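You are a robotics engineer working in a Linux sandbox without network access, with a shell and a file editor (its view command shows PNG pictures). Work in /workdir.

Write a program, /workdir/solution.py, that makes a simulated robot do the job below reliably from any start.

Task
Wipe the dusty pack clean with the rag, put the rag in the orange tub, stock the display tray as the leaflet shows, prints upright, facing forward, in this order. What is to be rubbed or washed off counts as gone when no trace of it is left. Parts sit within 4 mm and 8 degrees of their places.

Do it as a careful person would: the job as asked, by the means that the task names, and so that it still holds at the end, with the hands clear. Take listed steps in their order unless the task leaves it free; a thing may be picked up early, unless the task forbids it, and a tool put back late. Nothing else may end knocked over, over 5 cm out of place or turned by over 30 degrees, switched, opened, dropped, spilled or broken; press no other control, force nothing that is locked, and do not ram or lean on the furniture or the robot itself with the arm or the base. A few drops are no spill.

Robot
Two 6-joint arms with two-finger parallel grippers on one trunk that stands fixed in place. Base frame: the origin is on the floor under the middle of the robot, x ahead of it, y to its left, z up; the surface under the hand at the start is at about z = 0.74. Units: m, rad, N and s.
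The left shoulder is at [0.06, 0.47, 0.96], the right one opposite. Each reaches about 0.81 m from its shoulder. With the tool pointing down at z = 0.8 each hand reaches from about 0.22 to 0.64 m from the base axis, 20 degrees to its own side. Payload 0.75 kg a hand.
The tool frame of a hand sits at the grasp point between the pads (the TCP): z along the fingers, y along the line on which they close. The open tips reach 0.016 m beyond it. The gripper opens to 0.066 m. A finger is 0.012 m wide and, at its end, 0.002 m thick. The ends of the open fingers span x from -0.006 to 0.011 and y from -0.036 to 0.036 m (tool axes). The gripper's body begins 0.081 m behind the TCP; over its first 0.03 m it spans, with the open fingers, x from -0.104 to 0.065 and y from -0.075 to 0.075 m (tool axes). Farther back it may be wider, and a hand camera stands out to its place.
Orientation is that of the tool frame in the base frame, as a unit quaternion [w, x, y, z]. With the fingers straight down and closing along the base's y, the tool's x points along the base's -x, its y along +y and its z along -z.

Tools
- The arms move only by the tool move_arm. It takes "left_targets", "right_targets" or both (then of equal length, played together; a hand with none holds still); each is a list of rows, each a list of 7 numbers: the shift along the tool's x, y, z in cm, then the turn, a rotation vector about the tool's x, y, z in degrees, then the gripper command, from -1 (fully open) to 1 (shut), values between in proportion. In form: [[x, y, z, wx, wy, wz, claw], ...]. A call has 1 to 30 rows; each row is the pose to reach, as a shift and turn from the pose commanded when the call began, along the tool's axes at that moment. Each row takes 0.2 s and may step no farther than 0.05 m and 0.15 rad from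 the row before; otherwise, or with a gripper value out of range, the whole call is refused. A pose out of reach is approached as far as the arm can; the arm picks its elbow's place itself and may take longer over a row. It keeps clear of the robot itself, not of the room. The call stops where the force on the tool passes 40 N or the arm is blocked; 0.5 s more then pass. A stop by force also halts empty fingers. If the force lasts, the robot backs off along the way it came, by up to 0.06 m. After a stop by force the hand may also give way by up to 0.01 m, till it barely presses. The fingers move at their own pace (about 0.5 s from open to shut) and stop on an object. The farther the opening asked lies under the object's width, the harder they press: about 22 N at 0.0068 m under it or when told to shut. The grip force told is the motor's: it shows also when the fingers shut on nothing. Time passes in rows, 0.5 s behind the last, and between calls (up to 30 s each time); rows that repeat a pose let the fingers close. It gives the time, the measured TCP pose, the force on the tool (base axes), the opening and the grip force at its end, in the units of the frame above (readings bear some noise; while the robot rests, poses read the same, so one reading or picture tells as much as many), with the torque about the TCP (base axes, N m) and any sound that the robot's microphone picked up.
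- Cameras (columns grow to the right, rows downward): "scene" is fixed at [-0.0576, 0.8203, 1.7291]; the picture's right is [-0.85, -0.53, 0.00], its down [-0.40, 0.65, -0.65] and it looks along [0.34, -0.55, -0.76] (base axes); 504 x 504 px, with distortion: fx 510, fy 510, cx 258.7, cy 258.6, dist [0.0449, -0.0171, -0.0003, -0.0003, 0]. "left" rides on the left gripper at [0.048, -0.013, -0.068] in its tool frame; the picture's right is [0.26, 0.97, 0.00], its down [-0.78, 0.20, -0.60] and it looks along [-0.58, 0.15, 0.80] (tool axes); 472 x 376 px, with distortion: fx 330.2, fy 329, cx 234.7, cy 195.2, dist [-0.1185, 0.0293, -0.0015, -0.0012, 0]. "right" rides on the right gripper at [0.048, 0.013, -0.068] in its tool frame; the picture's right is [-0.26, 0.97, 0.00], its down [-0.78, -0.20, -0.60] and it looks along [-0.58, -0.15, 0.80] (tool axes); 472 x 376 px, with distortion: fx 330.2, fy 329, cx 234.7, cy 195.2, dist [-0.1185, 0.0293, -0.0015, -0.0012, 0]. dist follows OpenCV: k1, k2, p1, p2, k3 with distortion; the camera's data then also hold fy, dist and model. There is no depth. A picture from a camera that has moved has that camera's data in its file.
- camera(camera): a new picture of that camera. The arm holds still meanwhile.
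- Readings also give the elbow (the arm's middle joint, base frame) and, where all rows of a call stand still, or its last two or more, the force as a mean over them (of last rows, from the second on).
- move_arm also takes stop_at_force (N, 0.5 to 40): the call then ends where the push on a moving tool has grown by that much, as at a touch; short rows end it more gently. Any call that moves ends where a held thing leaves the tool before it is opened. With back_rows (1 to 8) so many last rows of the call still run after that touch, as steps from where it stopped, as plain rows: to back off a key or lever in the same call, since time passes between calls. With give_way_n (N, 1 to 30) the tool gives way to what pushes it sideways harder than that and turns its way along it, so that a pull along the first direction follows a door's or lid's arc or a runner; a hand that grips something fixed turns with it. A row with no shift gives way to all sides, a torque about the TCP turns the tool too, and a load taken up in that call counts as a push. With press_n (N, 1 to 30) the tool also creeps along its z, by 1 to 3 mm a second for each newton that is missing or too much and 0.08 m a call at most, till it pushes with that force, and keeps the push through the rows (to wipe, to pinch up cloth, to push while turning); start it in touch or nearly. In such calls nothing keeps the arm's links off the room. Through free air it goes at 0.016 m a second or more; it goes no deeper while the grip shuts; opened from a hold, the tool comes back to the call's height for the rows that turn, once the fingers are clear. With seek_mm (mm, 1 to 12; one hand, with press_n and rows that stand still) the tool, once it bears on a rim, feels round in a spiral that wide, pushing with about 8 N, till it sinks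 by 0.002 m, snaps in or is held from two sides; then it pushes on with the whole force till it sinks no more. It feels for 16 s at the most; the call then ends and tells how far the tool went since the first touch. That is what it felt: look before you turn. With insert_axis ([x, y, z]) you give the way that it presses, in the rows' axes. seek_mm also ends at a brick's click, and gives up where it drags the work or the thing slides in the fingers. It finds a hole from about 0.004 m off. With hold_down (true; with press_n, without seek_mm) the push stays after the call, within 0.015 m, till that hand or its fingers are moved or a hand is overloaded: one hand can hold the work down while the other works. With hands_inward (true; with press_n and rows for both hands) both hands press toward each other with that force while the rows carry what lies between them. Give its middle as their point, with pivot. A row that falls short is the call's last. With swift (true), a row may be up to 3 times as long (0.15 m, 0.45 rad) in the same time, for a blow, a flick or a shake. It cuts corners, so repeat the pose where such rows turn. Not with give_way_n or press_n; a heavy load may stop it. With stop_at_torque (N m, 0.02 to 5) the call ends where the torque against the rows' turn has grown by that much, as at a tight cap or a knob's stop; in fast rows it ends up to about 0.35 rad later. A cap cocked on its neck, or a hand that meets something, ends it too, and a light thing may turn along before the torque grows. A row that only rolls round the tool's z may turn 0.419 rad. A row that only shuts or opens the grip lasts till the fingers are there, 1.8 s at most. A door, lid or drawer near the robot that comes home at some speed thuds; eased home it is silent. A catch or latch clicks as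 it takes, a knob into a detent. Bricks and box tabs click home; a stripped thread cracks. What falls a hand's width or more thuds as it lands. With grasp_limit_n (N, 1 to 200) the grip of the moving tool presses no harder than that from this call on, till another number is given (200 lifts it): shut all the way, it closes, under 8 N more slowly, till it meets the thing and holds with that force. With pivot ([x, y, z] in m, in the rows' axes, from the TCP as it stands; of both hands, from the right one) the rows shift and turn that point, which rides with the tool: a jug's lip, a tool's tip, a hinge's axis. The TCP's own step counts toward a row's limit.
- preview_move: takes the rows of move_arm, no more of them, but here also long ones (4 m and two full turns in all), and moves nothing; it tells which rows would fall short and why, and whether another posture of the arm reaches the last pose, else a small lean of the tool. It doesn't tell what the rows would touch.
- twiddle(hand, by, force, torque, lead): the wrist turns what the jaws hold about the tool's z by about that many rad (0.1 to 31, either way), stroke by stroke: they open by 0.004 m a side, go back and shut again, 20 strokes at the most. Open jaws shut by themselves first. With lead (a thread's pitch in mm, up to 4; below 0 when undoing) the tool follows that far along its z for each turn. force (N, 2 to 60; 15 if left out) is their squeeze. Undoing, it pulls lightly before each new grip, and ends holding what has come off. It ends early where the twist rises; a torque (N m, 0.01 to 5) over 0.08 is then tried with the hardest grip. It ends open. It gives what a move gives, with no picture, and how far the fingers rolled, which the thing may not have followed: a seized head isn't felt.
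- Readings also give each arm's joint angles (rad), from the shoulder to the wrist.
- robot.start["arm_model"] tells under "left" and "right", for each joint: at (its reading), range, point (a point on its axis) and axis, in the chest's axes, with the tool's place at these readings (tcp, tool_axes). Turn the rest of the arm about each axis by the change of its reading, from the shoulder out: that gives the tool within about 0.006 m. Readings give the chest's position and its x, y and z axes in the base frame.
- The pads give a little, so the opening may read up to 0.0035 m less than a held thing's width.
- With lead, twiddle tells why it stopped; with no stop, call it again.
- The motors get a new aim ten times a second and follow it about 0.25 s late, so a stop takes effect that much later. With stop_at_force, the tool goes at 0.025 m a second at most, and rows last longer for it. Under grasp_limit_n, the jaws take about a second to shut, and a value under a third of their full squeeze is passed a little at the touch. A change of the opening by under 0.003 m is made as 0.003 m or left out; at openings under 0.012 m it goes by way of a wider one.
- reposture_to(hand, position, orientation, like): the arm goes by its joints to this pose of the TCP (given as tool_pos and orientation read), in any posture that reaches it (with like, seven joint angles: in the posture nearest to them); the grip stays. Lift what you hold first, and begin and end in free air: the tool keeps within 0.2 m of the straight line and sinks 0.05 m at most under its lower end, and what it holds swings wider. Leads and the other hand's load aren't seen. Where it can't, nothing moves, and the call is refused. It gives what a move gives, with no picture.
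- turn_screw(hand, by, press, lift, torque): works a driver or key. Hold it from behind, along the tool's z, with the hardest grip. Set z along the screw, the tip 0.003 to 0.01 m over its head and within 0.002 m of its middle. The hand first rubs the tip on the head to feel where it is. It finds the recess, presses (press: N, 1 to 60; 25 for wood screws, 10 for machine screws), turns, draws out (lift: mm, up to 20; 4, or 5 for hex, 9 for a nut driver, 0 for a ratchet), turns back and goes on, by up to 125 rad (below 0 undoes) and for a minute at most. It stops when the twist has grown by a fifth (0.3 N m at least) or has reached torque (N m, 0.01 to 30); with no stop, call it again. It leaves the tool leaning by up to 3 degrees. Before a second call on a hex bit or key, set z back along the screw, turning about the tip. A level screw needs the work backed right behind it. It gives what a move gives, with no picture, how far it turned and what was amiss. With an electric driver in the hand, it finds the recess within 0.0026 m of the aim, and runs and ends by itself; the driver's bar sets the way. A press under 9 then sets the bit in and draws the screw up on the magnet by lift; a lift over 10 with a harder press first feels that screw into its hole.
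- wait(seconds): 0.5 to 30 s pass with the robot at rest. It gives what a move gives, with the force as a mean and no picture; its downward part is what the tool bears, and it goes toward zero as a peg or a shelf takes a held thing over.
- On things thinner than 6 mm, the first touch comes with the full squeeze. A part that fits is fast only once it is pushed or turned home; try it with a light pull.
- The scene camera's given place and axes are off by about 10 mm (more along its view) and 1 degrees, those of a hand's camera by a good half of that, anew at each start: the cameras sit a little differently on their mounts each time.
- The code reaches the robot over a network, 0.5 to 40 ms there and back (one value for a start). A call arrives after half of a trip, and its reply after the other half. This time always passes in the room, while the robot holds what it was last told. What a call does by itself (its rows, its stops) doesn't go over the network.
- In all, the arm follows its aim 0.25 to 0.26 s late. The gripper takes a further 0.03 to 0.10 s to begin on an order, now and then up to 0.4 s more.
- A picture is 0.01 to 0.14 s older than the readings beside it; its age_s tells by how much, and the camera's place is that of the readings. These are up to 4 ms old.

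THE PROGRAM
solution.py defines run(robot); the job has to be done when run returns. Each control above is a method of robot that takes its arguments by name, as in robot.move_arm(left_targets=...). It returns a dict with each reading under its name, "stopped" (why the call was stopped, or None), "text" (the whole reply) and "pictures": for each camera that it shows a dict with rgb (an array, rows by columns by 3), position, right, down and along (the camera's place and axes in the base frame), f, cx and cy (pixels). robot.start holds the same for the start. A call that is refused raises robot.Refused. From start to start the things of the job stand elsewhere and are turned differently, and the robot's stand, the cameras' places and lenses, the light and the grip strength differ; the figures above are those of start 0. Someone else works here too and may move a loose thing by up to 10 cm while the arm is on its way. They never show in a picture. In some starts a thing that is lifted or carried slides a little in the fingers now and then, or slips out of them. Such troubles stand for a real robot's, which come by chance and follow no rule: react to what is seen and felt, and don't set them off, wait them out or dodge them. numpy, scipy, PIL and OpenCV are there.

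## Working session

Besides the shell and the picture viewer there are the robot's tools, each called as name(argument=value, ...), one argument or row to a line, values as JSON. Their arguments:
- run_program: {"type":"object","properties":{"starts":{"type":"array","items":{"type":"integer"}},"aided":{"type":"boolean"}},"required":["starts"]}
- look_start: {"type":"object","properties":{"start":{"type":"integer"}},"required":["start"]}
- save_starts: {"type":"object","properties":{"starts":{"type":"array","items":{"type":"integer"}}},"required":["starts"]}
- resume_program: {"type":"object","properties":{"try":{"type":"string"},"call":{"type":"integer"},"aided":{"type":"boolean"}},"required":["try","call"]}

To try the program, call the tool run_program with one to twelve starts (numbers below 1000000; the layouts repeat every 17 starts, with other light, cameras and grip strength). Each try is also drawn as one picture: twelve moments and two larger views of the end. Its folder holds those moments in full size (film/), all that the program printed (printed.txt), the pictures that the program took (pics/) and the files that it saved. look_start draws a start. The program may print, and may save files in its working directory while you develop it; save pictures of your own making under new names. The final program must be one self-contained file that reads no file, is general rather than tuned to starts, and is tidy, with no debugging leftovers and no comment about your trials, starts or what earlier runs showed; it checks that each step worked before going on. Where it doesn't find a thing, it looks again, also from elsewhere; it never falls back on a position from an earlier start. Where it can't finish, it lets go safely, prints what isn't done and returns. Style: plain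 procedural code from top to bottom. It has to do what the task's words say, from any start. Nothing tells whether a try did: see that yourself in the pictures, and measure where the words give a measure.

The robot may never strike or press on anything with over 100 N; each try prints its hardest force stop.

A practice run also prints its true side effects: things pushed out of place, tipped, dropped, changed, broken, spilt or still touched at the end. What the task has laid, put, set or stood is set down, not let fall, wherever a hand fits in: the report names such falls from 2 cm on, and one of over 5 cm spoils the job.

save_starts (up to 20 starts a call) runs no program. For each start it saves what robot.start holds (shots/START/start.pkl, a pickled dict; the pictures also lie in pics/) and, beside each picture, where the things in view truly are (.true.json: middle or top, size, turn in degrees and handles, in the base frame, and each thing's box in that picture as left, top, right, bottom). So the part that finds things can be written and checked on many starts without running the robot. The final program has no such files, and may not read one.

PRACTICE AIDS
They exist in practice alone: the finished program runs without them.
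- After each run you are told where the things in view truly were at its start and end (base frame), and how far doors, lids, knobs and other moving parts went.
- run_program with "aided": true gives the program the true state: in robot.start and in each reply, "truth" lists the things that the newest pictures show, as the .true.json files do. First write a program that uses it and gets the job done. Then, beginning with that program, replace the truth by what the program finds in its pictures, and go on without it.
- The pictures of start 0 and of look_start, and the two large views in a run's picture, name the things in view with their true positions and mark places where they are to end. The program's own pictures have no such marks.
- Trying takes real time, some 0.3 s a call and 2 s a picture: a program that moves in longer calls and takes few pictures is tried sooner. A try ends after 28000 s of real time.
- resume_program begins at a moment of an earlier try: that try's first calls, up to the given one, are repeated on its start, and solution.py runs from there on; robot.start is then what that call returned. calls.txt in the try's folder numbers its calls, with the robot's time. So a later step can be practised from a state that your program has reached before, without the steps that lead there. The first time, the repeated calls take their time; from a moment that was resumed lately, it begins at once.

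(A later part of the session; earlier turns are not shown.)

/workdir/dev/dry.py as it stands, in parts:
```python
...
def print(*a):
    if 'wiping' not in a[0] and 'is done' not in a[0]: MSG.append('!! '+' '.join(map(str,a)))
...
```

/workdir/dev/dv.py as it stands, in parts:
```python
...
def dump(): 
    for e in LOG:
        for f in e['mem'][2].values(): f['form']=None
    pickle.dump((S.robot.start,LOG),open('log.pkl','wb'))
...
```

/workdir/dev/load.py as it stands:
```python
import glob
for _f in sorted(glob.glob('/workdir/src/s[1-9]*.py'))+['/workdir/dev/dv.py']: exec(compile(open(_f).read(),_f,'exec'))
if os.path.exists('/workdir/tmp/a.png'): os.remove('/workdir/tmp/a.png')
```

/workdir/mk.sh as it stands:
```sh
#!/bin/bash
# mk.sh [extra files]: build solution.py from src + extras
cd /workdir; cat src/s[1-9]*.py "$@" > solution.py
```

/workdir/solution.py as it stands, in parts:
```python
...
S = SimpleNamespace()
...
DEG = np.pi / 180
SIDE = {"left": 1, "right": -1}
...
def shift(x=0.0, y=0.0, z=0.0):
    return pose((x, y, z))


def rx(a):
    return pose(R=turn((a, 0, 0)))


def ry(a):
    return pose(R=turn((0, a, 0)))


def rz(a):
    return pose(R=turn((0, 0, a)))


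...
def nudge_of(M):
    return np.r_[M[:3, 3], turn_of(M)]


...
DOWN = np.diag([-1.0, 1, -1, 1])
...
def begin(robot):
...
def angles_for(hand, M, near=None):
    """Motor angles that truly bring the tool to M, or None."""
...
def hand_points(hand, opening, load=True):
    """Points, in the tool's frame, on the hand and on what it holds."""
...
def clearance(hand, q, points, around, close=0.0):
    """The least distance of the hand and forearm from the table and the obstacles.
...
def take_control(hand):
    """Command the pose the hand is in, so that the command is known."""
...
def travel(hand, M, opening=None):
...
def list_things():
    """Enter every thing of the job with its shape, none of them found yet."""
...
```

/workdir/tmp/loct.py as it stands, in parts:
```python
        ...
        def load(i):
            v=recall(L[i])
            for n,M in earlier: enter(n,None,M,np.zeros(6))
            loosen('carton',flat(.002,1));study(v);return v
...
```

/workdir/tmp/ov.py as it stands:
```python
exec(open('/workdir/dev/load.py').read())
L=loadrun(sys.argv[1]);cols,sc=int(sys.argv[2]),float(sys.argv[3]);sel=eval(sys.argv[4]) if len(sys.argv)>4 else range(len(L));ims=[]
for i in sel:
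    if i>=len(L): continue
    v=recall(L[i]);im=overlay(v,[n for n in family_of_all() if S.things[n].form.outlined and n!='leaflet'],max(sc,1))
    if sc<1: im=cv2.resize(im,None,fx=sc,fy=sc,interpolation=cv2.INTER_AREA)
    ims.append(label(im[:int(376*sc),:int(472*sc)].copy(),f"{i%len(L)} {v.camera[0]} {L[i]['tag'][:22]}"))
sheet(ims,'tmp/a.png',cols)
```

View /workdir/tmp/a.png

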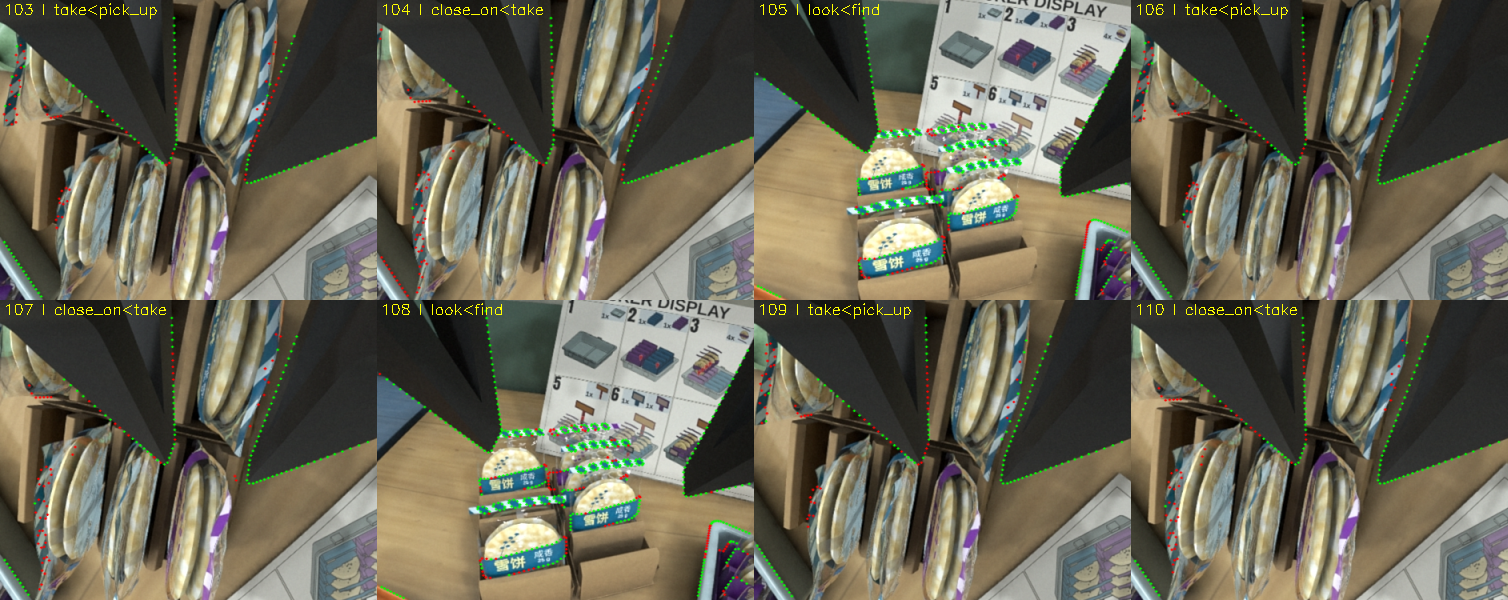

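```bash
cd /workdir && grep "n15[5-9] \|n1[6-9][0-9] \|n2[0-9][0-9] " runs/024_start36/notes.txt | cut -c1-150; grep -n "out of reach" runs/024_start36/calls.txt | cut -c1-300 | head; head -3 runs/024_start36/calls.txt | cut -c1-300; cat dev/hook.py
```

```text
[1223s r1262 n155 c576] pack down [ 1.7 -2.2  3.4 -0.   0.  -0. ] | op 65.6 17.5
[1227s r1267 n156 c579] rests pack 0 [(84, np.float64(0.9642857142857143))] [ 0.4 -1.  -0.5  0.3 -0.4 -0.3] | op 65.6 25.5
[1250s r1288 n157 c589] release sign 6 | op 65.6 1.9
[1251s r1289 n157 c590] !! plug_card: Dropped: right | op 65.6 24.9
[1251s r1289 n157 c590] forget sign [ 281.2 -470.7  799.3   -0.    -0.7  -86. ] | op 65.6 24.9
[1271s r1316 n160 c599] likeliest sign 15.5 [ 266.7 -470.3  738.2   -9.     9.1  -85.4] | op 65.6 66.0
[1291s r1333 n161 c603] !! plug_card: Trouble: the right arm stopped: out of reach | op 65.6 66.0
[1302s r1342 n163 c610] picked up sign right [  3.5   0.  148.    0.  180.    0. ] 3.0 | op 65.6 1.9
[1317s r1360 n164 c614] shown sign [-38.3  -1.2 -67.5   0.2  30.    2.4] | op 65.6 1.9
[1332s r1378 n164 c621] taken over [-65.    0.  128.5   0.   90.    0. ] | op 2.0 1.9
[1352s r1401 n165 c627] shown sign [-62.9  -1.  -37.8  -0.6  60.3   0.4] | op 1.9 65.9
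[1364s r1414 n165 c631] taken over [  32.2    0.   142.     0.  -140.     0. ] | op 1.9 1.9
[1398s r1457 n168 c651] at mouth [ 0.4  0.8 20.7  0.1 -0.   0.1] | op 65.9 1.9
[1399s r1459 n168 c652] tried [ 0.3  0.1 13.1 -0.1  0.1 -0.3] | op 65.9 1.9
[1400s r1463 n169 c654] card down [ 0.2  1.3 -0.3  0.3  0.  -0.9] [-0.2, -0.4, 2.1] | op 65.9 1.9
[1404s r1470 n170 c657] rests sign [(162, np.float64(0.9629629629629629))] [-0.2  0.2 -0.2 -0.1 -0.4 -0.3] | op 65.9 24.9
[1425s r1490 n172 c666] release purple ticket 5 | op 65.9 1.9
[1426s r1491 n172 c667] !! plug_card: Dropped: right | op 65.9 24.9
[1426s r1491 n172 c667] forget purple ticket [ 268.8 -278.4  794.7    0.1   -0.4  -87.1] | op 65.9 24.9
[1456s r1531 n175 c677] likeliest purple ticket 16.2 [ 268.3 -281.7  770.2  -10.6  -12.6  -82.8] | op 65.9 66.0
[1486s r1558 n177 c683] located purple ticket [ 267.5 -282.   767.2  -13.1  -13.   -86.4] | op 65.9 66.0
[1499s r1569 n179 c691] picked up purple ticket right [ -3.5  -0.   58.  180.    0.    0. ] 3.0 | op 65.9 1.9
[1526s r1607 n182 c705] at mouth [ 0.1  0.4 22.2 -0.1  0.2 -0.1] | op 65.9 1.9
[1528s r1608 n182 c706] tried [ 0.6  0.6 11.4  0.  -0.  -0.1] | op 65.9 1.9
[1529s r1613 n183 c708] card down [-0.5  0.6 -0.5 -0.4  0.2 -0. ] [0.1, 0.0, 10.0] | op 65.9 1.9
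[1532s r1619 n184 c711] rests purple ticket [(72, np.float64(1.0))] [-0.3  0.1 -0.4 -0.9 -0.  -0.1] | op 65.9 24.9
[1560s r1641 n186 c724] release blue ticket 5 | op 65.9 1.9
[1561s r1643 n186 c725] !! plug_card: Dropped: right | op 65.9 24.9
[1561s r1643 n186 c725] forget blue ticket [ 273.1 -358.4  787.8    0.6   -0.2  -87.2] | op 65.9 24.9
[1582s r1675 n189 c734] likeliest blue ticket 10.0 [ 270.6 -357.3  831.9  115.5  133.4   -2.1] | op 65.9 66.0
[1607s r1697 n191 c739] located blue ticket [ 257.1 -350.9  847.3  110.3  120.3   25.1] | op 65.9 66.0
[1622s r1709 n193 c747] picked up blue ticket right [   3.5   -0.    -1.     0.    -0.  -180. ] 3.0 | op 65.9 0.0
[1622s r1709 n193 c747] !! plug_card: Lost: blue ticket | op 65.9 0.0
[1622s r1709 n193 c747] forget blue ticket [ 253.1 -353.8  858.1  108.2  115.6   19.6] | op 65.9 0.0
[1641s r1746 n196 c756] likeliest blue ticket 12.2 [ 271.4 -360.7  832.4  120.1  133.4    5. ] | op 65.9 65.6
[1666s r1769 n198 c761] located blue ticket [ 258.2 -354.3  848.   110.   122.3   29. ] | op 65.9 65.6
[1683s r1783 n200 c768] picked up blue ticket right [  0.   16.   46.   69.3  69.3 -69.3] 56.0 | op 65.9 0.0
[1683s r1783 n200 c768] !! plug_card: Lost: blue ticket | op 65.9 0.0
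[1683s r1783 n200 c768] forget blue ticket [ 258.2 -354.3  848.   110.   122.3   29. ] | op 65.9 0.0
[1704s r1814 n203 c778] likeliest blue ticket 10.4 [ 272.9 -396.2  822.4  101.6  104.   -36.6] | op 65.9 65.6
[1744s r1853 n207 c789] located blue ticket [ 273.6 -402.7  810.2   93.2   85.2  -35. ] | op 65.9 65.6
[1759s r1864 n208 c794] !! plug_card: Trouble: the right arm stopped: out of reach | op 65.9 24.0
[1772s r1874 n209 c800] !! plug_card: Trouble: the right arm stopped: out of reach | op 65.9 24.0
[1785s r1884 n210 c806] !! plug_card: Trouble: the right arm stopped: out of reach | op 65.9 24.0
[1791s r1889 n210 c808] !! Not done: plug in the blue ticket | op 65.9 24.0
[1791s r1889 n210 c809] final pa2.3 ra2.0 pa2.7(-1+1+2/-0/73) pa2.4 pa2.1 ti1.2 ra0.9 pa2.9(-0-2+2/-0/73) pa2.6(-0-2+2/-0/73) pa2.9(+1-2+2/-0/73) pa2.
[1791s r1889 n210 c809] end cpu 231 | op 65.9 24.0
1 1.2 s reposture_to
2 1.9 s reposture_to
3 4.5 s move_arm

# dev: log every picture, dump at exit
_snap=snap
def snap(camera):
    v=_snap(camera)
    if LOG: LOG[-1]['after']=LOG[-1].get('after') or None
    keep(v,sys._getframe(1).f_code.co_name+'<'+sys._getframe(2).f_code.co_name);return v
_lock=lock_on
def lock_on(view,name,mem,least,spans=None):
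    r=_lock(view,name,mem,least,spans)
    if LOG and LOG[-1]['picture'] is view.picture:
        LOG[-1].setdefault('locks',[]).append((name,round(r)))
        if r: LOG[-1]['mem']=remember()
    return r
TN={'tray':'display tray','blue rack':0,'purple rack':0,'tub':0,'sign':'red sign','blue ticket':'blue price ticket','purple ticket':'purple price ticket'}
def errors(tag=''):
    r=S.robot.camera(camera='scene');T=truths(r);out=[]
    for n,k in TN.items():
        if (k or n) in TRUE:
            M=where(n);t=TRUE[k or n];c=apply(M,(0,0,{'sign':.075}.get(n,.03)));out.append(f"{n[:8]} {((c[:2]-t.get('centre',t.get('top'))[:2])*1000).round()} {wrap(yaw_of(M)-t['yaw']*DEG)/DEG:.0f}")
    P=np.array([t['centre'] for t in T if 'pack' in t['name']])
    if len(P): out.append('packs '+str([round(norm(P-where(p)[:3,3],axis=1).min()*1000) for p in PACKS]))
    print(tag,f"t={S.reply['t']:.0f} n={len(LOG)} cpu={time.process_time():.0f}",' | '.join(out))

NOTES=open('notes.txt','w');T0=time.time()
def note(tag,*a):
    print(f"[{S.reply['t']:.0f}s r{time.time()-T0:.0f} n{len(LOG)} c{getattr(S.robot,'n',0)}] {tag}",*[np.round(v*1000,1) if isinstance(v,float) else v for v in a],f"| op {S.opening['left']*1000:.1f} {S.opening['right']*1000:.1f}",file=NOTES,flush=True)
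_print=print
def print(*a,**k):
    if 'file' not in k and hasattr(S,'reply'): note('!!',*map(str,a));_print(f'n{len(LOG)}',*a,**k)
    else: _print(*a,**k)
class Counted:
    def __init__(s,r): s.r=r;s.n=0;s.start=r.start;s.Refused=r.Refused
    def __getattr__(s,k):
        f=getattr(s.r,k)
        def g(**kw): s.n+=1;return f(**kw)
        return g
def checkpoint(tag):
    d={k:v for k,v in vars(S).items() if k!='robot'};pickle.dump((d,S.robot.n,S.robot.start),open(f'/workdir/tmp/ck_{tag}.pkl','wb'));print('CHECKPOINT',tag,S.robot.n)
def reload(tag,robot):
    d,n,st=pickle.load(open(f'/workdir/tmp/ck_{tag}.pkl','rb'));S.robot=Counted(robot);S.robot.n=n;S.robot.start=st
    begin(S.robot);list_things();forms={k:t.form for k,t in S.things.items()};vars(S).update(d)
    for k,t in S.things.items(): t.form=forms[k]
```

```bash
cd /workdir && grep "n13[5-9] \|n1[4-9][0-9] \|n2[0-9][0-9] " runs/024_start60/notes.txt | cut -c1-150; echo; tail -22 runs/024_start62/notes.txt | cut -c1-150
```

```text
[1171s r1197 n136 c504] pack gripped pack 6 [ -28.    -2.9   42.7 -157.9    6.6  -49.8] | op 19.8 65.7
[1173s r1200 n136 c505] release pack 6 7 | op 18.5 65.7
[1174s r1201 n136 c506] !! stock_pack: Dropped: left | op 26.5 65.7
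[1174s r1201 n136 c506] forget pack 6 [565.8  71.  866.3 -10.1  10.2 -88.2] | op 26.5 65.7
[1206s r1236 n139 c516] likeliest pack 6 15.4 [557.1  59.5 811.3   0.8  34.6 -89.4] | op 66.1 65.7
[1232s r1258 n141 c522] located pack 6 [557.6  60.5 812.    2.2  34.1 -89.9] | op 66.1 65.7
[1251s r1276 n143 c532] picked up pack 6 right [  29.8   -3.3   40.2   10.7 -133.   -25.8] 19.4 | op 66.1 21.2
[1282s r1315 n146 c546] !! stock_pack: Trouble: the right arm stopped: out of reach | op 66.1 18.2
[1292s r1329 n146 c550] !! stock_pack: Dropped: right | op 66.1 0.0
[1292s r1329 n146 c550] forget pack 6 [286.9 -48.7 957.1  -5.  -72.5 164.1] | op 66.1 0.0
[1324s r1363 n149 c561] likeliest pack 6 10.0 [ 309.6 -102.7  815.2   61.8  -12.5   -2.3] | op 66.1 66.1
[1404s r1458 n156 c580] likeliest pack 6 9.5 [ 316.5 -113.6  791.6    0.7  124.2  129.8] | op 66.1 66.1
[1504s r1595 n163 c603] likeliest pack 6 7.7 [ 314.9 -113.1  792.5   -0.8 -125.4 -129. ] | op 66.1 66.1
[1610s r1737 n170 c625] likeliest pack 6 7.7 [ 309.9 -110.8  808.3    6.8  138.5  108.7] | op 66.1 66.1
[1713s r1877 n177 c645] likeliest pack 6 7.8 [ 309.5 -109.8  808.4    6.1  139.1  108.7] | op 66.1 66.1
[1776s r1929 n181 c655] !! stock_pack: Trouble: the pack 6 is nowhere to be seen | op 66.1 66.1
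[1809s r1964 n184 c664] likeliest pack 6 10.0 [ 303.4 -103.6  812.    66.5   -2.7   -4.7] | op 66.1 66.1
[1899s r2059 n191 c686] likeliest pack 6 9.7 [ 320.2 -112.1  792.7    5.2  123.6  127.2] | op 66.1 66.1
[1998s r2164 n198 c709] likeliest pack 6 6.8 [ 313.  -104.5  771.    -1.6 -105.4 -144.7] | op 66.1 66.1
[2099s r2278 n205 c731] likeliest pack 6 7.7 [ 301.4 -107.9  802.5   78.2   -4.9   -4.4] | op 66.1 66.1
[2203s r2407 n212 c751] likeliest pack 6 7.8 [ 308.4 -109.1  813.     4.9  144.4  103.6] | op 66.1 66.1
[2270s r2456 n216 c762] !! stock_pack: Trouble: the pack 6 is nowhere to be seen | op 66.1 66.1
[2303s r2489 n219 c771] likeliest pack 6 10.1 [ 315.5 -108.4  810.4   12.2  142.5   98.2] | op 66.1 66.1
[2391s r2578 n226 c791] likeliest pack 6 8.7 [ 302.  -105.6  811.6    4.1  139.9   95.2] | op 66.1 66.1
[2491s r2686 n233 c812] likeliest pack 6 6.7 [ 320.7 -107.3  805.4    0.5  144.   107.8] | op 66.1 66.1
[2600s r2804 n240 c833] likeliest pack 6 7.4 [ 314.5 -108.7  814.4    6.9  145.   101.3] | op 66.1 66.1
[2707s r2928 n247 c854] likeliest pack 6 7.6 [ 313.6 -108.9  812.3    7.9  142.4  103.6] | op 66.1 66.1
[2774s r2980 n251 c865] !! stock_pack: Trouble: the pack 6 is nowhere to be seen | op 66.1 66.1
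[2783s r2986 n251 c866] !! Not done: stock blue pack 2, stock blue pack 3, put the carton back, stock blue pack 4, plug in the sign, put the tray back
[2783s r2987 n251 c867] final pa2.8(+2+1+2/-0/73) ra1.8 pa2.4 pa2.8(+2+1+2/-0/73) pa2.4 ti? ra2.7(-0-3+0/-0/0) pa? pa3.7(-1-3+2/-0/73) pa25.5(-6-13+21
[2783s r2987 n251 c867] end cpu 806 | op 66.1 66.1

[1764s r1919 n206 c766] !! plug_card: Trouble: the sign is nowhere to be seen | op 66.0 65.6
[1807s r1959 n209 c775] likeliest sign 0.0 [ 251.9 -603.1  737.6   48.5  -94.2 -102.5] | op 66.0 65.6
[1826s r1988 n212 c782] likeliest sign 0.0 [ 139.  -393.5  742.1  -80.1   25.9  -66.7] | op 66.0 65.6
[1853s r2029 n215 c790] likeliest sign 0.0 [ 208.  -217.6  897.   106.8  -72.4   34.9] | op 66.0 65.6
[1884s r2073 n218 c798] likeliest sign 0.0 [ 252.7 -668.9  838.3  -15.9 -139.3   80.1] | op 66.0 65.6
[1922s r2127 n221 c806] likeliest sign 0.0 [ 530.1 -654.8  887.2  -67.9   -6.7   21.2] | op 66.0 65.6
[1922s r2127 n221 c806] !! plug_card: Trouble: the sign is nowhere to be seen | op 66.0 65.6
[1967s r2165 n224 c815] likeliest sign 0.0 [ 286.5 -403.2  747.6   58.5  -87.   -82.6] | op 66.0 65.6
[1986s r2196 n227 c822] likeliest sign 0.0 [ 385.  -211.3  766.2   68.4  -83.3  -88.2] | op 66.0 65.6
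[2014s r2235 n230 c830] likeliest sign 0.0 [ 259.9 -424.9  864.4  -57.9  -88.1  -36.6] | op 66.0 65.6
[2044s r2279 n233 c838] likeliest sign 0.0 [ 395.6 -800.3  785.5   97.8  -42.6  -74.2] | op 66.0 65.6
[2084s r2336 n236 c846] likeliest sign 0.0 [ 201.2 -473.4  773.7 -101.   -16.3    9.4] | op 66.0 65.6
[2084s r2336 n236 c846] !! plug_card: Trouble: the sign is nowhere to be seen | op 66.0 65.6
[2129s r2373 n239 c855] likeliest sign 0.0 [ 293.9 -377.4  799.2  -44.2 -112.5   86.7] | op 66.0 65.6
[2149s r2403 n242 c862] likeliest sign 0.0 [ 291.  -401.7  811.    24.2  -20.9   49.2] | op 66.0 65.6
[2178s r2443 n245 c870] likeliest sign 0.0 [ 348.5 -146.6  793.5   30.8 -106.9  -70.7] | op 66.0 65.6
[2209s r2488 n248 c878] likeliest sign 0.0 [ 232.7 -609.1  929.2  -67.2 -117.4  -36.8] | op 66.0 65.6
[2251s r2546 n251 c886] likeliest sign 0.0 [ 613.5 -518.1  959.3   88.3   96.1   37.2] | op 66.0 65.6
[2251s r2546 n251 c886] !! plug_card: Trouble: the sign is nowhere to be seen | op 66.0 65.6
[2283s r2563 n251 c887] !! Not done: plug in the sign, put the tray back, plug in the purple ticket, plug in the blue ticket | op 66.0 65.6
[2283s r2563 n251 c888] final pa3.5(-2-2+2/1/73) ra1.4 pa2.4 pa2.3 pa2.3 ti? ra0.4 pa2.3 pa2.4 pa2.5 pa2.2 ti? si? | op 66.0 65.6
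[2283s r2563 n251 c888] end cpu 667 | op 66.0 65.6
```

```bash
cd /workdir && grep "n1[5-9][0-9] " runs/024_start62/notes.txt | cut -c1-150 | head -24; sed -n '540,552p' runs/024_start60/calls.txt; sed -n '600,604p;790,796p' runs/024_start36/calls.txt; cat tmp/ls.py; grep -n "def note_reply" -A22 src/s*.py | head -40
```

```text
[1211s r1198 n151 c571] pack gripped pack 3 [-22.3  -2.1  47.    3.2 144.7  10.1] | op 18.5 66.0
[1213s r1200 n151 c572] release pack 3 7 | op 18.0 66.0
[1214s r1201 n151 c573] !! stock_pack: Dropped: left | op 26.0 66.0
[1214s r1201 n151 c573] forget pack 3 [663.  341.2 861.1 -14.6   8.3 -59.2] | op 26.0 66.0
[1245s r1234 n154 c583] likeliest pack 3 17.0 [657.6 326.4 809.2 -13.   18.7 -58.4] | op 66.0 66.0
[1260s r1248 n156 c587] located pack 3 [658.6 328.5 809.2 -11.9  19.4 -60.7] | op 66.0 66.0
[1276s r1262 n158 c595] picked up pack 3 left [ -31.1   -0.9   38.2 -153.3    5.6  -79.8] 18.2 | op 18.3 66.0
[1290s r1279 n159 c599] shown pack 3 [ 2.   0.6 -2.5  6.2  0.1 -0.6] | op 17.8 66.0
[1302s r1293 n159 c603] taken over [ 22.3  -0.   47.1 171.7   0.  -54.1] | op 17.6 17.6
[1326s r1323 n163 c618] pack down [-0.3 -0.8  4.7 -0.4  0.3  0.3] | op 65.8 17.6
[1330s r1327 n164 c621] rests pack 3 [(82, np.float64(0.9146341463414634))] [-0.5 -1.1 -0.6  0.3 -0.3 -0.2] | op 65.8 25.7
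[1347s r1342 n166 c630] slide carton 51.0 [-66.3 -50.9  54.1  -1.6 144.9  -5.1] [-17.3  -5.8   0.    0.    0.  -26.1] | op 51.0 25.7
[1362s r1357 n167 c636] slid [-0.5 -3.5  0.   0.   0.   0.5] | op 63.8 25.7
[1386s r1375 n169 c646] pack gripped pack 0 [-22.3   0.   47.1   0.  145.    0. ] | op 17.6 65.8
[1407s r1398 n170 c652] shown pack 0 [ 0.5 -1.7 -1.7  2.   0.4  0.7] | op 17.6 65.8
[1421s r1413 n170 c657] taken over [ 24.8  -0.   45.8 166.3   0.  -68.9] | op 17.4 17.4
[1444s r1438 n174 c672] pack down [ 1.3 -0.7  1.1  0.  -0.1  0.8] | op 66.0 17.4
[1447s r1442 n175 c675] rests pack 0 [(83, np.float64(0.9397590361445783))] [ 1.1 -1.  -0.4  0.1 -0.2 -0.2] | op 66.0 26.4
[1470s r1460 n176 c685] release sign 6 | op 66.0 1.8
[1471s r1461 n176 c686] !! plug_card: Dropped: right | op 66.0 24.9
[1471s r1461 n176 c686] forget sign [ 418.2 -419.6  798.5   -0.9    0.2  -79.8] | op 66.0 24.9
[1490s r1488 n179 c695] likeliest sign 0.0 [ 327.  -565.7  865.4  -85.1  -19.9   74.4] | op 66.0 65.6
[1509s r1522 n182 c702] likeliest sign 0.0 [ 286.7 -393.1  744.5    4.3  -23.6    4. ] | op 66.0 65.6
[1536s r1570 n185 c710] likeliest sign 0.0 [ 178.1 -137.8  779.6   31.1  102.8   81.2] | op 66.0 65.6
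540 1276.9 s move_arm
541 1277.8 s move_arm
542 1278.5 s move_arm
543 1279.2 s move_arm
544 1279.2 s camera
545 1281.6 s move_arm
546 1282.3 s reposture_to
547 1288.1 s move_arm
548 1289.0 s move_arm
549 1291.3 s move_arm
550 1292.0 s reposture_to
551 1293.2 s move_arm
552 1298.9 s move_arm
600 1284.7 s move_arm
601 1284.7 s camera
602 1290.3 s move_arm
603 1291.1 s reposture_to
604 1294.5 s move_arm
790 1752.5 s move_arm
791 1757.2 s move_arm
792 1757.2 s camera
793 1758.3 s move_arm
794 1759.1 s reposture_to
795 1760.6 s move_arm
796 1765.4 s move_arm
import pickle,sys,glob
st,L=pickle.load(open(sorted(glob.glob(f'/workdir/runs/{sys.argv[1]}*'))[0]+'/log.pkl','rb'))
for i in (eval(sys.argv[2]) if len(sys.argv)>2 else range(len(L))):
    if i<len(L): print(i,f"{L[i]['reply']['t']:.0f}",L[i]['camera'][0],L[i]['tag'],' '.join(f'{n}:{r}' for n,r in L[i].get('locks',[])))
src/s3_est.py:92:def note_reply(reply):
src/s3_est.py-93-    S.reply = reply
src/s3_est.py-94-    for hand in SIDE:
src/s3_est.py-95-        note_arm(hand, read_tool(reply, hand))
src/s3_est.py-96-        S.opening[hand] = reply[hand + "_opening"]
src/s3_est.py-97-        for side in (-1, 1):
src/s3_est.py-98-            S.things[f"{hand} finger {side}"].pose = shift(y=side * S.opening[hand] / 2)
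src/s3_est.py-99-
src/s3_est.py-100-
src/s3_est.py-101-def read_tool(reply, hand):
src/s3_est.py-102-    return pose(reply[hand + "_tool_pos"], from_quaternion(reply[hand + "_orientation"]))
src/s3_est.py-103-
src/s3_est.py-104-
src/s3_est.py-105-def read_camera(picture):
src/s3_est.py-106-    u, _, v = np.linalg.svd(np.array([picture["right"], picture["down"], picture["along"]]).T)
src/s3_est.py-107-    return pose(picture["position"], u @ v)
src/s3_est.py-108-
src/s3_est.py-109-
src/s3_est.py-110-def begin(robot):
src/s3_est.py-111-    start = robot.start
src/s3_est.py-112-    S.robot, S.things, S.x, S.P = robot, {}, np.zeros(0), np.zeros((0, 0))
src/s3_est.py-113-    S.cast = dict.fromkeys(("scene", *SIDE), (0, 0))
src/s3_est.py-114-    S.q, S.load, S.opening, S.wide, S.mount, S.floor = {}, {}, {}, {}, {}, TABLE
```

```bash
cd /workdir && python - <<'E'
import pickle,numpy as np
np.set_printoptions(precision=2,suppress=True,linewidth=150)
for run,idx in (('024_start60',[143,144,145,146]),('024_start36',[159,160,161,207,208,209])):
    st,L=pickle.load(open(f'runs/{run}/log.pkl','rb'))
    for i in idx:
        r=L[i]['reply'];print(run,i,L[i]['tag'],r['t'],'R',np.array(r['right_joint angles']),np.array(r['right_tool_pos']),np.array(r['right_elbow']),'L',np.array(r['left_tool_pos']))
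print(st['arm_model']['right'] if 'arm_model' in st else st.keys())
E
python tmp/ov.py 024_start60 4 0.8 "[142,143,144,145,146,147,148,149]"
```

```text
024_start60 143 face<inspect 1273.2 R [ 1.34  0.1   0.    2.02 -0.9   1.38 -1.66] [ 0.28 -0.2   0.97] [ 0.08 -0.38  1.25] L [ 0.38 -0.09  0.97]
024_start60 144 insert_pack<stock_pack 1273.2 R [ 1.34  0.1   0.    2.02 -0.9   1.38 -1.66] [ 0.28 -0.2   0.97] [ 0.08 -0.38  1.25] L [ 0.38 -0.09  0.97]
024_start60 145 watch_tray<insert_pack 1279.2 R [ 1.3   0.08  0.    2.4  -1.27  0.87 -0.81] [ 0.28 -0.21  0.89] [ 0.08 -0.39  1.25] L [ 0.38 -0.09  0.97]
024_start60 146 views_round<locate 1303.8 R [ 0.01 -0.3   0.    1.88  0.    1.58  0.  ] [ 0.33 -0.47  1.06] [ 0.03 -0.47  1.26] L [0.31 0.08 0.98]
024_start36 159 views_round<locate 1271.0 R [ 0.21 -0.41  0.    2.34  0.05  1.4   0.39] [ 0.23 -0.42  0.96] [-0.   -0.48  1.26] L [0.31 0.47 1.06]
024_start36 160 views_round<locate 1284.7 R [-1.34 -0.02  0.    2.49  0.57  1.52 -1.37] [ 0.19 -0.56  0.91] [ 0.07 -0.52  1.26] L [0.31 0.47 1.06]
024_start36 161 take<pick_up 1298.3 R [ 0.   -0.38  0.    2.32  0.05  1.24  1.58] [ 0.28 -0.46  0.95] [ 0.   -0.47  1.26] L [0.31 0.47 1.06]
024_start36 207 take<pick_up 1757.2 R [ 1.04  0.44  0.    2.21 -0.55  1.42  0.04] [ 0.25 -0.36  0.84] [ 0.15 -0.31  1.21] L [0.31 0.47 1.06]
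024_start36 208 take<pick_up 1770.1 R [ 1.04  0.42  0.    2.21 -0.55  1.41  0.07] [ 0.25 -0.36  0.84] [ 0.15 -0.32  1.21] L [0.31 0.47 1.06]
024_start36 209 take<pick_up 1782.8 R [ 1.05  0.42  0.    2.21 -0.55  1.41  0.07] [ 0.24 -0.36  0.84] [ 0.15 -0.32  1.21] L [0.31 0.47 1.06]
{'at': [0.97285, 0.59376, 0.0, 1.00828, 0.00157, 1.56312, 0.96395], 'range': [[-3.05433, 3.05433], [-1.81514, 1.22173], [0.0, 0.0], [0.03491, 3.10669], [-3.05433, 3.05433], [-1.8326, 2.19911], [-3.05433, 3.05433]], 'point': [[0.06, -0.47, -0.0481], [0.06, -0.47, 0.0], [0.06, -0.47, 0.0], [0.1823, -0.2905, 0.2154], [0.2948, -0.1253, 0.2091], [0.3511, -0.0427, 0.206], [0.3495, -0.0446, 0.1013]], 'axis': [[0.0, 0.0, 1.0], [-0.8265, 0.5629, 0.0], [0.0, 0.0, 0.0], [-0.8265, 0.5629, 0.0], [0.5627, 0.8261, -0.0312], [-0.8265, 0.563, 0.0015], [-0.0145, -0.0186, -0.9997]], 'slides': [False, False, False, False, False, False, False], 'tcp': [0.3482, -0.0464, 0.0063], 'tool_axes': [[-0.9999, -0.008, 0.0139], [-0.0082, 0.9998, -0.0185], [-0.0137, -0.0186, -0.9997]]}
```

View /workdir/tmp/a.png

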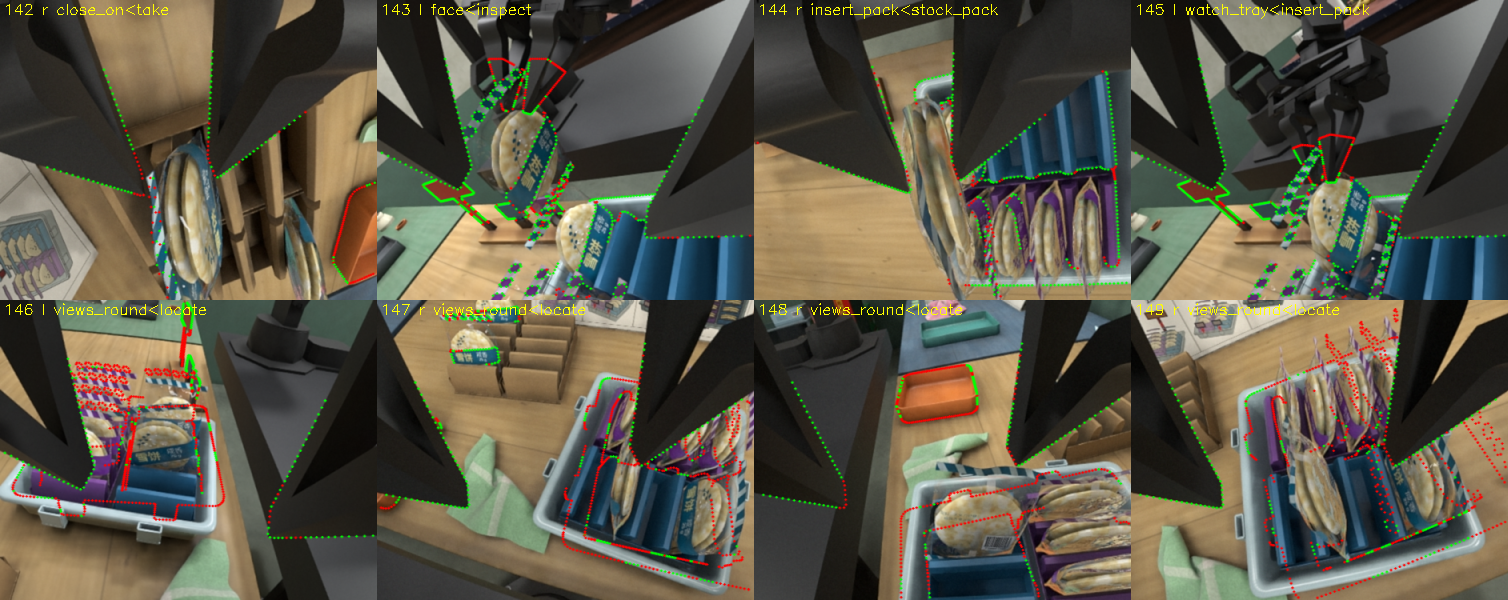

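```bash
cd /workdir && cat dev/load.py | head -20; sed -n 1,135p src/s3_est.py
```

```text
import glob
for _f in sorted(glob.glob('/workdir/src/s[1-9]*.py'))+['/workdir/dev/dv.py']: exec(compile(open(_f).read(),_f,'exec'))
if os.path.exists('/workdir/tmp/a.png'): os.remove('/workdir/tmp/a.png')

# ---------------------------------------------------------------- what is known of arms and things

def enter(name, parent, M, spread, form=None):
    """Put a frame at M in its parent, with that spread in its 3 shifts and 3 turns."""
    if name not in S.things:
        size = len(S.x)
        S.things[name] = SimpleNamespace(at=slice(size, size + 6), form=form, arm=None)
        S.x, S.P = np.pad(S.x, (0, 6)), np.pad(S.P, (0, 6))
    thing = S.things[name]
    thing.parent, thing.pose, thing.known = parent, M, True
    S.x[thing.at] = S.P[thing.at, :] = S.P[:, thing.at] = 0
    loosen(name, spread)


def loosen(name, spread):
    at = S.things[name].at
    S.P[at, at] += np.diag(np.square(spread))


def spread_of(shifts, degrees):
    return np.r_[np.broadcast_to(shifts, 3), np.broadcast_to(degrees, 3) * DEG]


def flat(distance, degrees):
    return spread_of((distance, distance, 0), (0, 0, degrees))


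def frame(name):
    """Pose of a frame, and how it twists in the room with each state of the filter."""
    if name is None:
        return np.eye(4), np.zeros((6, len(S.x)))
    thing = S.things[name]
    M, J = frame(thing.parent)
    if thing.arm:
        flex = S.things[thing.arm + " flex"].at
        tool, points, axes = chain(thing.arm, S.q[thing.arm] + joint_errors(thing.arm, S.load[thing.arm]))
        axes = axes @ M[:3, :3].T
        J[:, thing.at] = np.vstack([np.cross(apply(M, points), axes).T, axes.T])
        J[:, flex] = J[:, thing.at] * S.load[thing.arm]
        return M @ tool, J
    M = M @ thing.pose @ nudge(S.x[thing.at])
    J[:, thing.at] = adjoint(M)
    return M, J


def where(name, within=None):
    return frame(name)[0] if within is None else inv(frame(within)[0]) @ frame(name)[0]


def joint_errors(hand, load):
    return S.x[S.things[hand + " joints"].at] + S.x[S.things[hand + " flex"].at] * load


def doubt(name, within):
    """Spread of a thing's pose against another frame, in the thing's own axes."""
    M, J = frame(name)
    J = adjoint(inv(M)) @ (J - frame(within)[1])
    return np.sqrt(np.maximum(np.diag(J @ S.P @ J.T), 0))


def hand_to(name, parent, spread):
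    """From now on the thing rides with another frame."""
    (M, J), (N, K), thing = frame(name), frame(parent), S.things[name]
    F = np.eye(len(S.x))
    F[thing.at] = adjoint(inv(M)) @ (J - K)
    S.P = F @ S.P @ F.T
    thing.parent, thing.pose, S.x[thing.at] = parent, inv(N) @ M, 0
    loosen(name, spread)


def rides_with(name, root):
    return name is not None and (name == root or rides_with(S.things[name].parent, root))


def family(root):
    return [name for name, thing in S.things.items() if thing.form and thing.known and rides_with(name, root)]


def note_arm(hand, tool):
    """Take in where the motors say the tool is; part of its error fades as the arm moves."""
    q = solve(hand, tool, S.q[hand])
    if q is not None:
        at, keep = S.things[hand].at, np.exp(-abs(q - S.q[hand]).sum() / 1.0)
        S.x[at] *= keep
        S.P[at, :] *= keep
        S.P[:, at] *= keep
        loosen(hand, spread_of(0.0004, 0.1) * np.sqrt(1 - keep ** 2))
        S.q[hand], S.load[hand] = q, gravity_torques(hand, q)


def note_reply(reply):
    S.reply = reply
    for hand in SIDE:
        note_arm(hand, read_tool(reply, hand))
        S.opening[hand] = reply[hand + "_opening"]
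        for side in (-1, 1):
            S.things[f"{hand} finger {side}"].pose = shift(y=side * S.opening[hand] / 2)


def read_tool(reply, hand):
    return pose(reply[hand + "_tool_pos"], from_quaternion(reply[hand + "_orientation"]))


def read_camera(picture):
    u, _, v = np.linalg.svd(np.array([picture["right"], picture["down"], picture["along"]]).T)
    return pose(picture["position"], u @ v)


def begin(robot):
    start = robot.start
    S.robot, S.things, S.x, S.P = robot, {}, np.zeros(0), np.zeros((0, 0))
    S.cast = dict.fromkeys(("scene", *SIDE), (0, 0))
    S.q, S.load, S.opening, S.wide, S.mount, S.floor = {}, {}, {}, {}, {}, TABLE
    S.rag_held, S.dust, S.home, S.paint, S.tumbled = False, None, {}, {}, set()
    S.goal, S.aim, S.heading, S.trim, S.grip, S.adrift = {}, {}, {}, {}, dict.fromkeys(SIDE, 0.066), set()
    enter("stand", None, np.eye(4), np.zeros(6), stand_shape())
    enter("scene camera", None, read_camera(start["pictures"]["scene"]), spread_of((0.01, 0.01, 0.02), 1))
    for hand in SIDE:
        S.q[hand] = np.delete(start[hand + "_joint angles"], 2)
        S.mount[hand] = inv(read_tool(start, hand)) @ read_camera(start["pictures"][hand])
        enter(hand + " base", None, np.eye(4), spread_of(0.005, 0.25))
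        enter(hand + " flex", None, np.eye(4), np.array([0, 1.5, 1.5, 5, 5, 0]) / 1000)
        enter(hand + " joints", hand + " base", np.eye(4), np.array([1, 1, 1, 3, 3, 3]) * DEG)
        S.things[hand + " joints"].arm = hand
        enter(hand, hand + " joints", np.eye(4), spread_of(0.0004, 0.1))
        enter(hand + " camera", hand, S.mount[hand], spread_of((0.004, 0.004, 0.008), 0.5))
        for side in (-1, 1):
            enter(f"{hand} finger {side}", hand, np.eye(4), np.zeros(6), shape("black", *finger_parts(side), step=2))
    note_reply(start)


# ---------------------------------------------------------------- pictures

BLOOM = 0.35  # pixels by which all edges of a thing may seem to lie too far out or in
```

```bash
cd /workdir && sed -n 95,188p src/s1_geom.py; sed -n 1,60p src/s2_shapes.py
```

```text
    A[:3, 3:] = np.array([[0, -z, y], [z, 0, -x], [-y, x, 0]]) @ R
    return A


def wrap(a):
    return (a + np.pi) % (2 * np.pi) - np.pi


def unit(v):
    return v / (norm(v, axis=-1, keepdims=True) + 1e-12)


def ramp(v, low, high):
    return np.clip((v - low) / (high - low), 0, 1).astype(np.float32)


def on_table(x, y, yaw):
    return shift(x, y, TABLE) @ rz(yaw)


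def yaw_of(M):
    return np.arctan2(M[1, 0], M[0, 0])


def between(A, B, share):
    """The pose that share of the way from A to B."""
    return A @ nudge(share * nudge_of(inv(A) @ B))


def from_quaternion(q):
    v = np.array(q[1:], float)
    return turn(unit(v) * 2 * np.arctan2(norm(v), q[0]))


def to_quaternion(M):
    R = M[:3, :3]
    skew = np.array([R[2, 1] - R[1, 2], R[0, 2] - R[2, 0], R[1, 0] - R[0, 1]])
    K = np.block([[np.trace(R), skew], [skew[:, None], R + R.T - np.trace(R) * np.eye(3)]])
    return np.linalg.eigh(K)[1][:, -1].tolist()


# ---------------------------------------------------------------- the arms' kinematics

SHOULDER = {hand: np.array([0.06, 0.47 * side, 0.96]) for hand, side in SIDE.items()}
UPPER_ARM, FOREARM, HAND = np.array([0.0595, 0, 0.3]), 0.3, 0.1998
LOWEST = np.array([-3.05, -1.81, 0.035, -3.05, -1.83, -3.05])
HIGHEST = np.array([3.05, 1.22, 3.1, 3.05, 2.19, 3.05])
DOWN = np.diag([-1.0, 1, -1, 1])


def chain(hand, q):
    """The tool's pose, and a point on each joint's axis with its direction."""
    links = {2: UPPER_ARM, 4: np.array([0, 0, FOREARM])}
    p, R, points, axes = SHOULDER[hand], np.eye(3), [], []
    for k in range(6):
        if k in links:
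            p = p + R @ links[k]
        axis = np.array((0, 0, -SIDE[hand]) if k in (0, 3, 5) else (0, 1, 0), float)
        points.append(p)
        axes.append(R @ axis)
        R = R @ turn(axis * q[k])
    return pose(p + HAND * R[:, 2], R), np.array(points), np.array(axes)


def solve(hand, M, near=None):
    """Joint angles for a tool pose, elbow up; None where the wrist is too far."""
    w = M[:3, 3] - HAND * M[:3, 2] - SHOULDER[hand]
    upper, kink = norm(UPPER_ARM), np.arctan2(UPPER_ARM[0], UPPER_ARM[2])
    c = (w @ w - upper ** 2 - FOREARM ** 2) / (2 * upper * FOREARM)
    if abs(c) > 1:
        return None
    bend, heading, s = np.arccos(c), np.arctan2(w[1], w[0]), -SIDE[hand]
    lift = (np.arctan2(np.hypot(w[0], w[1]), w[2]) - kink
            - np.arctan2(FOREARM * np.sin(bend), upper + FOREARM * c))
    W = (turn((0, 0, heading)) @ turn((0, lift + bend + kink, 0))).T @ M[:3, :3]
    q = np.array([s * heading, lift, bend + kink, s * np.arctan2(W[1, 2], W[0, 2]),
                  np.arccos(np.clip(W[2, 2], -1, 1)), s * np.arctan2(W[2, 1], -W[2, 0])])
    flipped = np.r_[q[:3], wrap(q[3] + np.pi), -q[4], wrap(q[5] + np.pi)]
    if near is not None and abs(flipped - near).sum() < abs(q - near).sum():
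        return flipped
    return q


def gravity_torques(hand, q):
    """What the weight of the links puts on each joint, N m."""
    M, points, axes = chain(hand, q)
    masses = ((0.8, (points[1] + points[2]) / 2, 2), (0.9, (points[2] + points[4]) / 2, 3),
              (0.75, apply(M, (-0.01, 0, -0.125)), 6))
    torques = np.zeros(6)
    for mass, centre, joints in masses:
        d = centre - points[:joints]
        torques[:joints] -= 9.81 * mass * (d[:, 1] * axes[:joints, 0] - d[:, 0] * axes[:joints, 1])
    return torques


# ---------------------------------------------------------------- shapes, as convex parts in mm

def box(x0, x1, y0, y1, z0, z1):
    return [(x, y, z) for x in (x0, x1) for y in (y0, y1) for z in (z0, z1)]


def rounded(a, b, r, z):
    return [(sx * (a - r + r * np.cos(t)), sy * (b - r + r * np.sin(t)), z)
            for sx in (-1, 1) for sy in (-1, 1) for t in np.linspace(0, np.pi / 2, 4)]


def planes_of(parts):
    planes = [np.unique(ConvexHull(part).equations.round(7), axis=0) for part in parts]
    most = max(len(p) for p in planes)
    return np.array([np.vstack([p] + [p[:1]] * (most - len(p))) for p in planes])


def shape(colour, outlined, plain=(), step=4.0, **traits):
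    """A shape whose outlined parts have that colour; plain parts only hide and block.

    A search looks for the sought parts: strict is what a gap in their colour costs, apart what
    that colour round them costs. The arms keep clear of the solid parts; the hiding parts hide other things.
    What is printed does not show edge on."""
    traits = {"sought": outlined, "strict": 1.0, "apart": 1.0, "printed": False, "slack": 0.0005,
              "solid": [*outlined, *plain], "hiding": [*outlined, *plain], **traits}
    outlined, plain, sought, solid, hiding = (
        [np.array(part, float) / 1000 for part in parts]
        for parts in (outlined, plain, traits.pop("sought"), traits.pop("solid"), traits.pop("hiding")))
    points, along, face1, face2 = edge_samples(outlined, step / 1000)
    corners = np.vstack(solid)
    middle = (corners.min(0) + corners.max(0)) / 2
    return SimpleNamespace(colour=colour, outlined=outlined, planes=planes_of(outlined + plain), sought=sought,
                           points=points, along=along, face1=face1, face2=face2, solid=planes_of(solid),
                           hiding=planes_of(hiding), middle=middle, radius=norm(corners - middle, axis=1).max(),
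                           skin=np.vstack([corners, edge_samples(solid, 0.015)[0]]), **traits)


def edge_samples(parts, step):
    """Points along the parts' edges, with each edge's direction and the normals of its two faces."""
    samples = []
    for corners in parts:
        hull = ConvexHull(corners)
        for face, (triangle, neighbours) in enumerate(zip(hull.simplices, hull.neighbors)):
            for k, other in enumerate(neighbours):
                n1, n2 = hull.equations[face, :3], hull.equations[other, :3]
                a, b = corners[triangle[k - 1]], corners[triangle[k - 2]]
                count = round(norm(b - a) / step)
                if other > face and n1 @ n2 < 0.9999:
                    samples += [(a + (b - a) * (i + 0.5) / count, unit(b - a), n1, n2) for i in range(count)]
    return np.reshape(samples, (-1, 4, 3)).transpose(1, 0, 2)


def finger_parts(side):
    def section(z):
        t = (16 - z) / 46
        return [(x, side * y, z) for x in (-1.5 - 16 * t, 8.6 + 9.3 * t) for y in (4.3 * t, 1.6 + 20 * t)]
    return [section(16) + section(-24)], [section(-24) + section(-62)]
```

```bash
cd /workdir && grep -n "def stand_shape" -A8 src/s2_shapes.py; cat > dev/pv.py <<'E'

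def run(robot):
    begin(robot);list_things();S.floor=0.70
    for h in SIDE: take_control(h)
    out=[];rng=np.random.default_rng(1);n=0
    hand='right'
    travel(hand,shift(0.34,-0.3,1.06)@DOWN)
    while n<420:
        M=shift(rng.uniform(.17,.36),rng.uniform(-.62,0.0),rng.uniform(.76,.9))@rx(rng.normal()*.5)@ry(rng.normal()*.4)@DOWN@rz(rng.uniform(-3.1,3.1))
        q=angles_for(hand,M)
        if q is None: continue
        c=clearance(hand,q,hand_points(hand,.03),([(np.eye(4),S.things['stand'].form)],None))
        if not -0.01<c<0.06: continue
        n+=1
        A=S.aim[hand];up=shift(z=1.03-M[2,3])@M
        rows=[]
        for T in (up,M):
            d=nudge_of(inv(A)@T);rows.append([*(d[:3]*100).tolist(),*(d[3:]/DEG).tolist(),0.1])
        try:
            r=robot.preview_move(right_targets=rows);t=r['text']
        except robot.Refused as e: t='REFUSED '+str(e)
        out.append((M,q,c,t))
    pickle.dump(out,open('pv.pkl','wb'))
    for o in out[:6]: print(round(o[2],3),o[3][:400])
E
./mk.sh dev/dv.py dev/pv.py; grep -n "^import\|^from" solution.py
```

```text
130:def stand_shape():
131-    """The robot's own stand and the feet of its arms, in the base frame."""
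132-    feet = [[(60 + 78 * np.cos(t), y + 78 * np.sin(t), z) for t in np.arange(8) * np.pi / 4 for z in (835, 990)]
133-            for y in (-470, 470)]
134-    return shape(None, [], [box(-200, 172, -620, 620, 600, 835)] + feet)
135-
136-
137-# ---------------------------------------------------------------- paint: colour, side (-1 front), points, weight
138-
12:from types import SimpleNamespace
14:import cv2
15:import numpy as np
16:from numpy.linalg import inv, norm
17:from scipy.spatial import ConvexHull
18:from scipy.spatial.distance import cdist
19:from scipy.spatial.transform import Rotation
2488:import pickle,sys,os,time
```

run_program(
  starts=[0],
)

```text
start 0: the program ran to its end; ended at 6 s after 423 calls; force stops 0; side effects: none; picture: runs/025_start0/film.png
truly, at the start (base frame, m): dusty pack middle [0.465, 0.126, 0.804], turned -88.0 degrees; display tray middle [0.436, -0.083, 0.767], turned -83.0 degrees; purple rack middle [0.475, -0.573, 0.767], turned -155.0 degrees; new sweet cracker pack middle [0.497, 0.227, 0.804], turned -88.0 degrees; new sweet cracker pack middle [0.533, 0.228, 0.804], turned -88.0 degrees; new sweet cracker pack middle [0.573, 0.13, 0.804], turned -88.0 degrees; purple price ticket middle [0.318, -0.274, 0.785], turned -104.0 degrees; blue rack middle [0.49, -0.313, 0.767], turned -105.0 degrees; new salted cracker pack middle [0.461, 0.226, 0.804], turned -88.0 degrees; new salted cracker pack middle [0.501, 0.127, 0.804], turned -88.0 degrees; new salted cracker pack middle [0.537, 0.128, 0.804], turned -88.0 degrees; new salted cracker pack middle [0.569, 0.23, 0.804], turned -88.0 degrees; blue price ticket middle [0.299, -0.351, 0.785], turned -104.0 degrees; red sign middle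 [0.274, -0.459, 0.83], turned -104.0 degrees; teal tray middle [0.402, 0.78, 0.757], turned -90.0 degrees; ticket block middle [0.294, -0.371, 0.757], turned -104.0 degrees
truly, at the end (base frame, m): dusty pack middle [0.465, 0.126, 0.804], turned -88.0 degrees; display tray middle [0.436, -0.083, 0.767], turned -83.0 degrees; purple rack middle [0.475, -0.573, 0.767], turned -155.0 degrees; new sweet cracker pack middle [0.497, 0.227, 0.804], turned -88.0 degrees; new sweet cracker pack middle [0.533, 0.228, 0.804], turned -88.0 degrees; new sweet cracker pack middle [0.573, 0.13, 0.804], turned -88.0 degrees; purple price ticket middle [0.318, -0.274, 0.785], turned -104.0 degrees; blue rack middle [0.49, -0.313, 0.767], turned -105.0 degrees; new salted cracker pack middle [0.461, 0.226, 0.804], turned -88.0 degrees; new salted cracker pack middle [0.501, 0.127, 0.804], turned -88.0 degrees; new salted cracker pack middle [0.537, 0.128, 0.804], turned -88.0 degrees; new salted cracker pack middle [0.569, 0.23, 0.804], turned -88.0 degrees; blue price ticket middle [0.299, -0.351, 0.785], turned -104.0 degrees; red sign middle [0.274, -0.459, 0.83], turned -104.0 degrees; ticket block middle [0.294, -0.371, 0.757], turned -104.0 degrees; teal tray middle [0.402, 0.78, 0.757], turned -90.0 degrees
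0.019 every row is in reach
0.009 right hand would fall short: row 1, 2 (row 1: joint 6 at its end (1 is at the shoulder); short by 0.022 m and 0.175 rad; no clear posture reaches the last pose from here; it does with the tool turned by [0.07, 0.244, 0.07] rad about the base axes)
0.028 every row is in reach
0.025 every row is in reach
0.054 every row is in reach
-0.01 right hand would fall short: row 2 (row 2: the arm would meet the robot's body; short by 0.058 m and 0.0 rad; no clear posture reaches the last pose from here)
```

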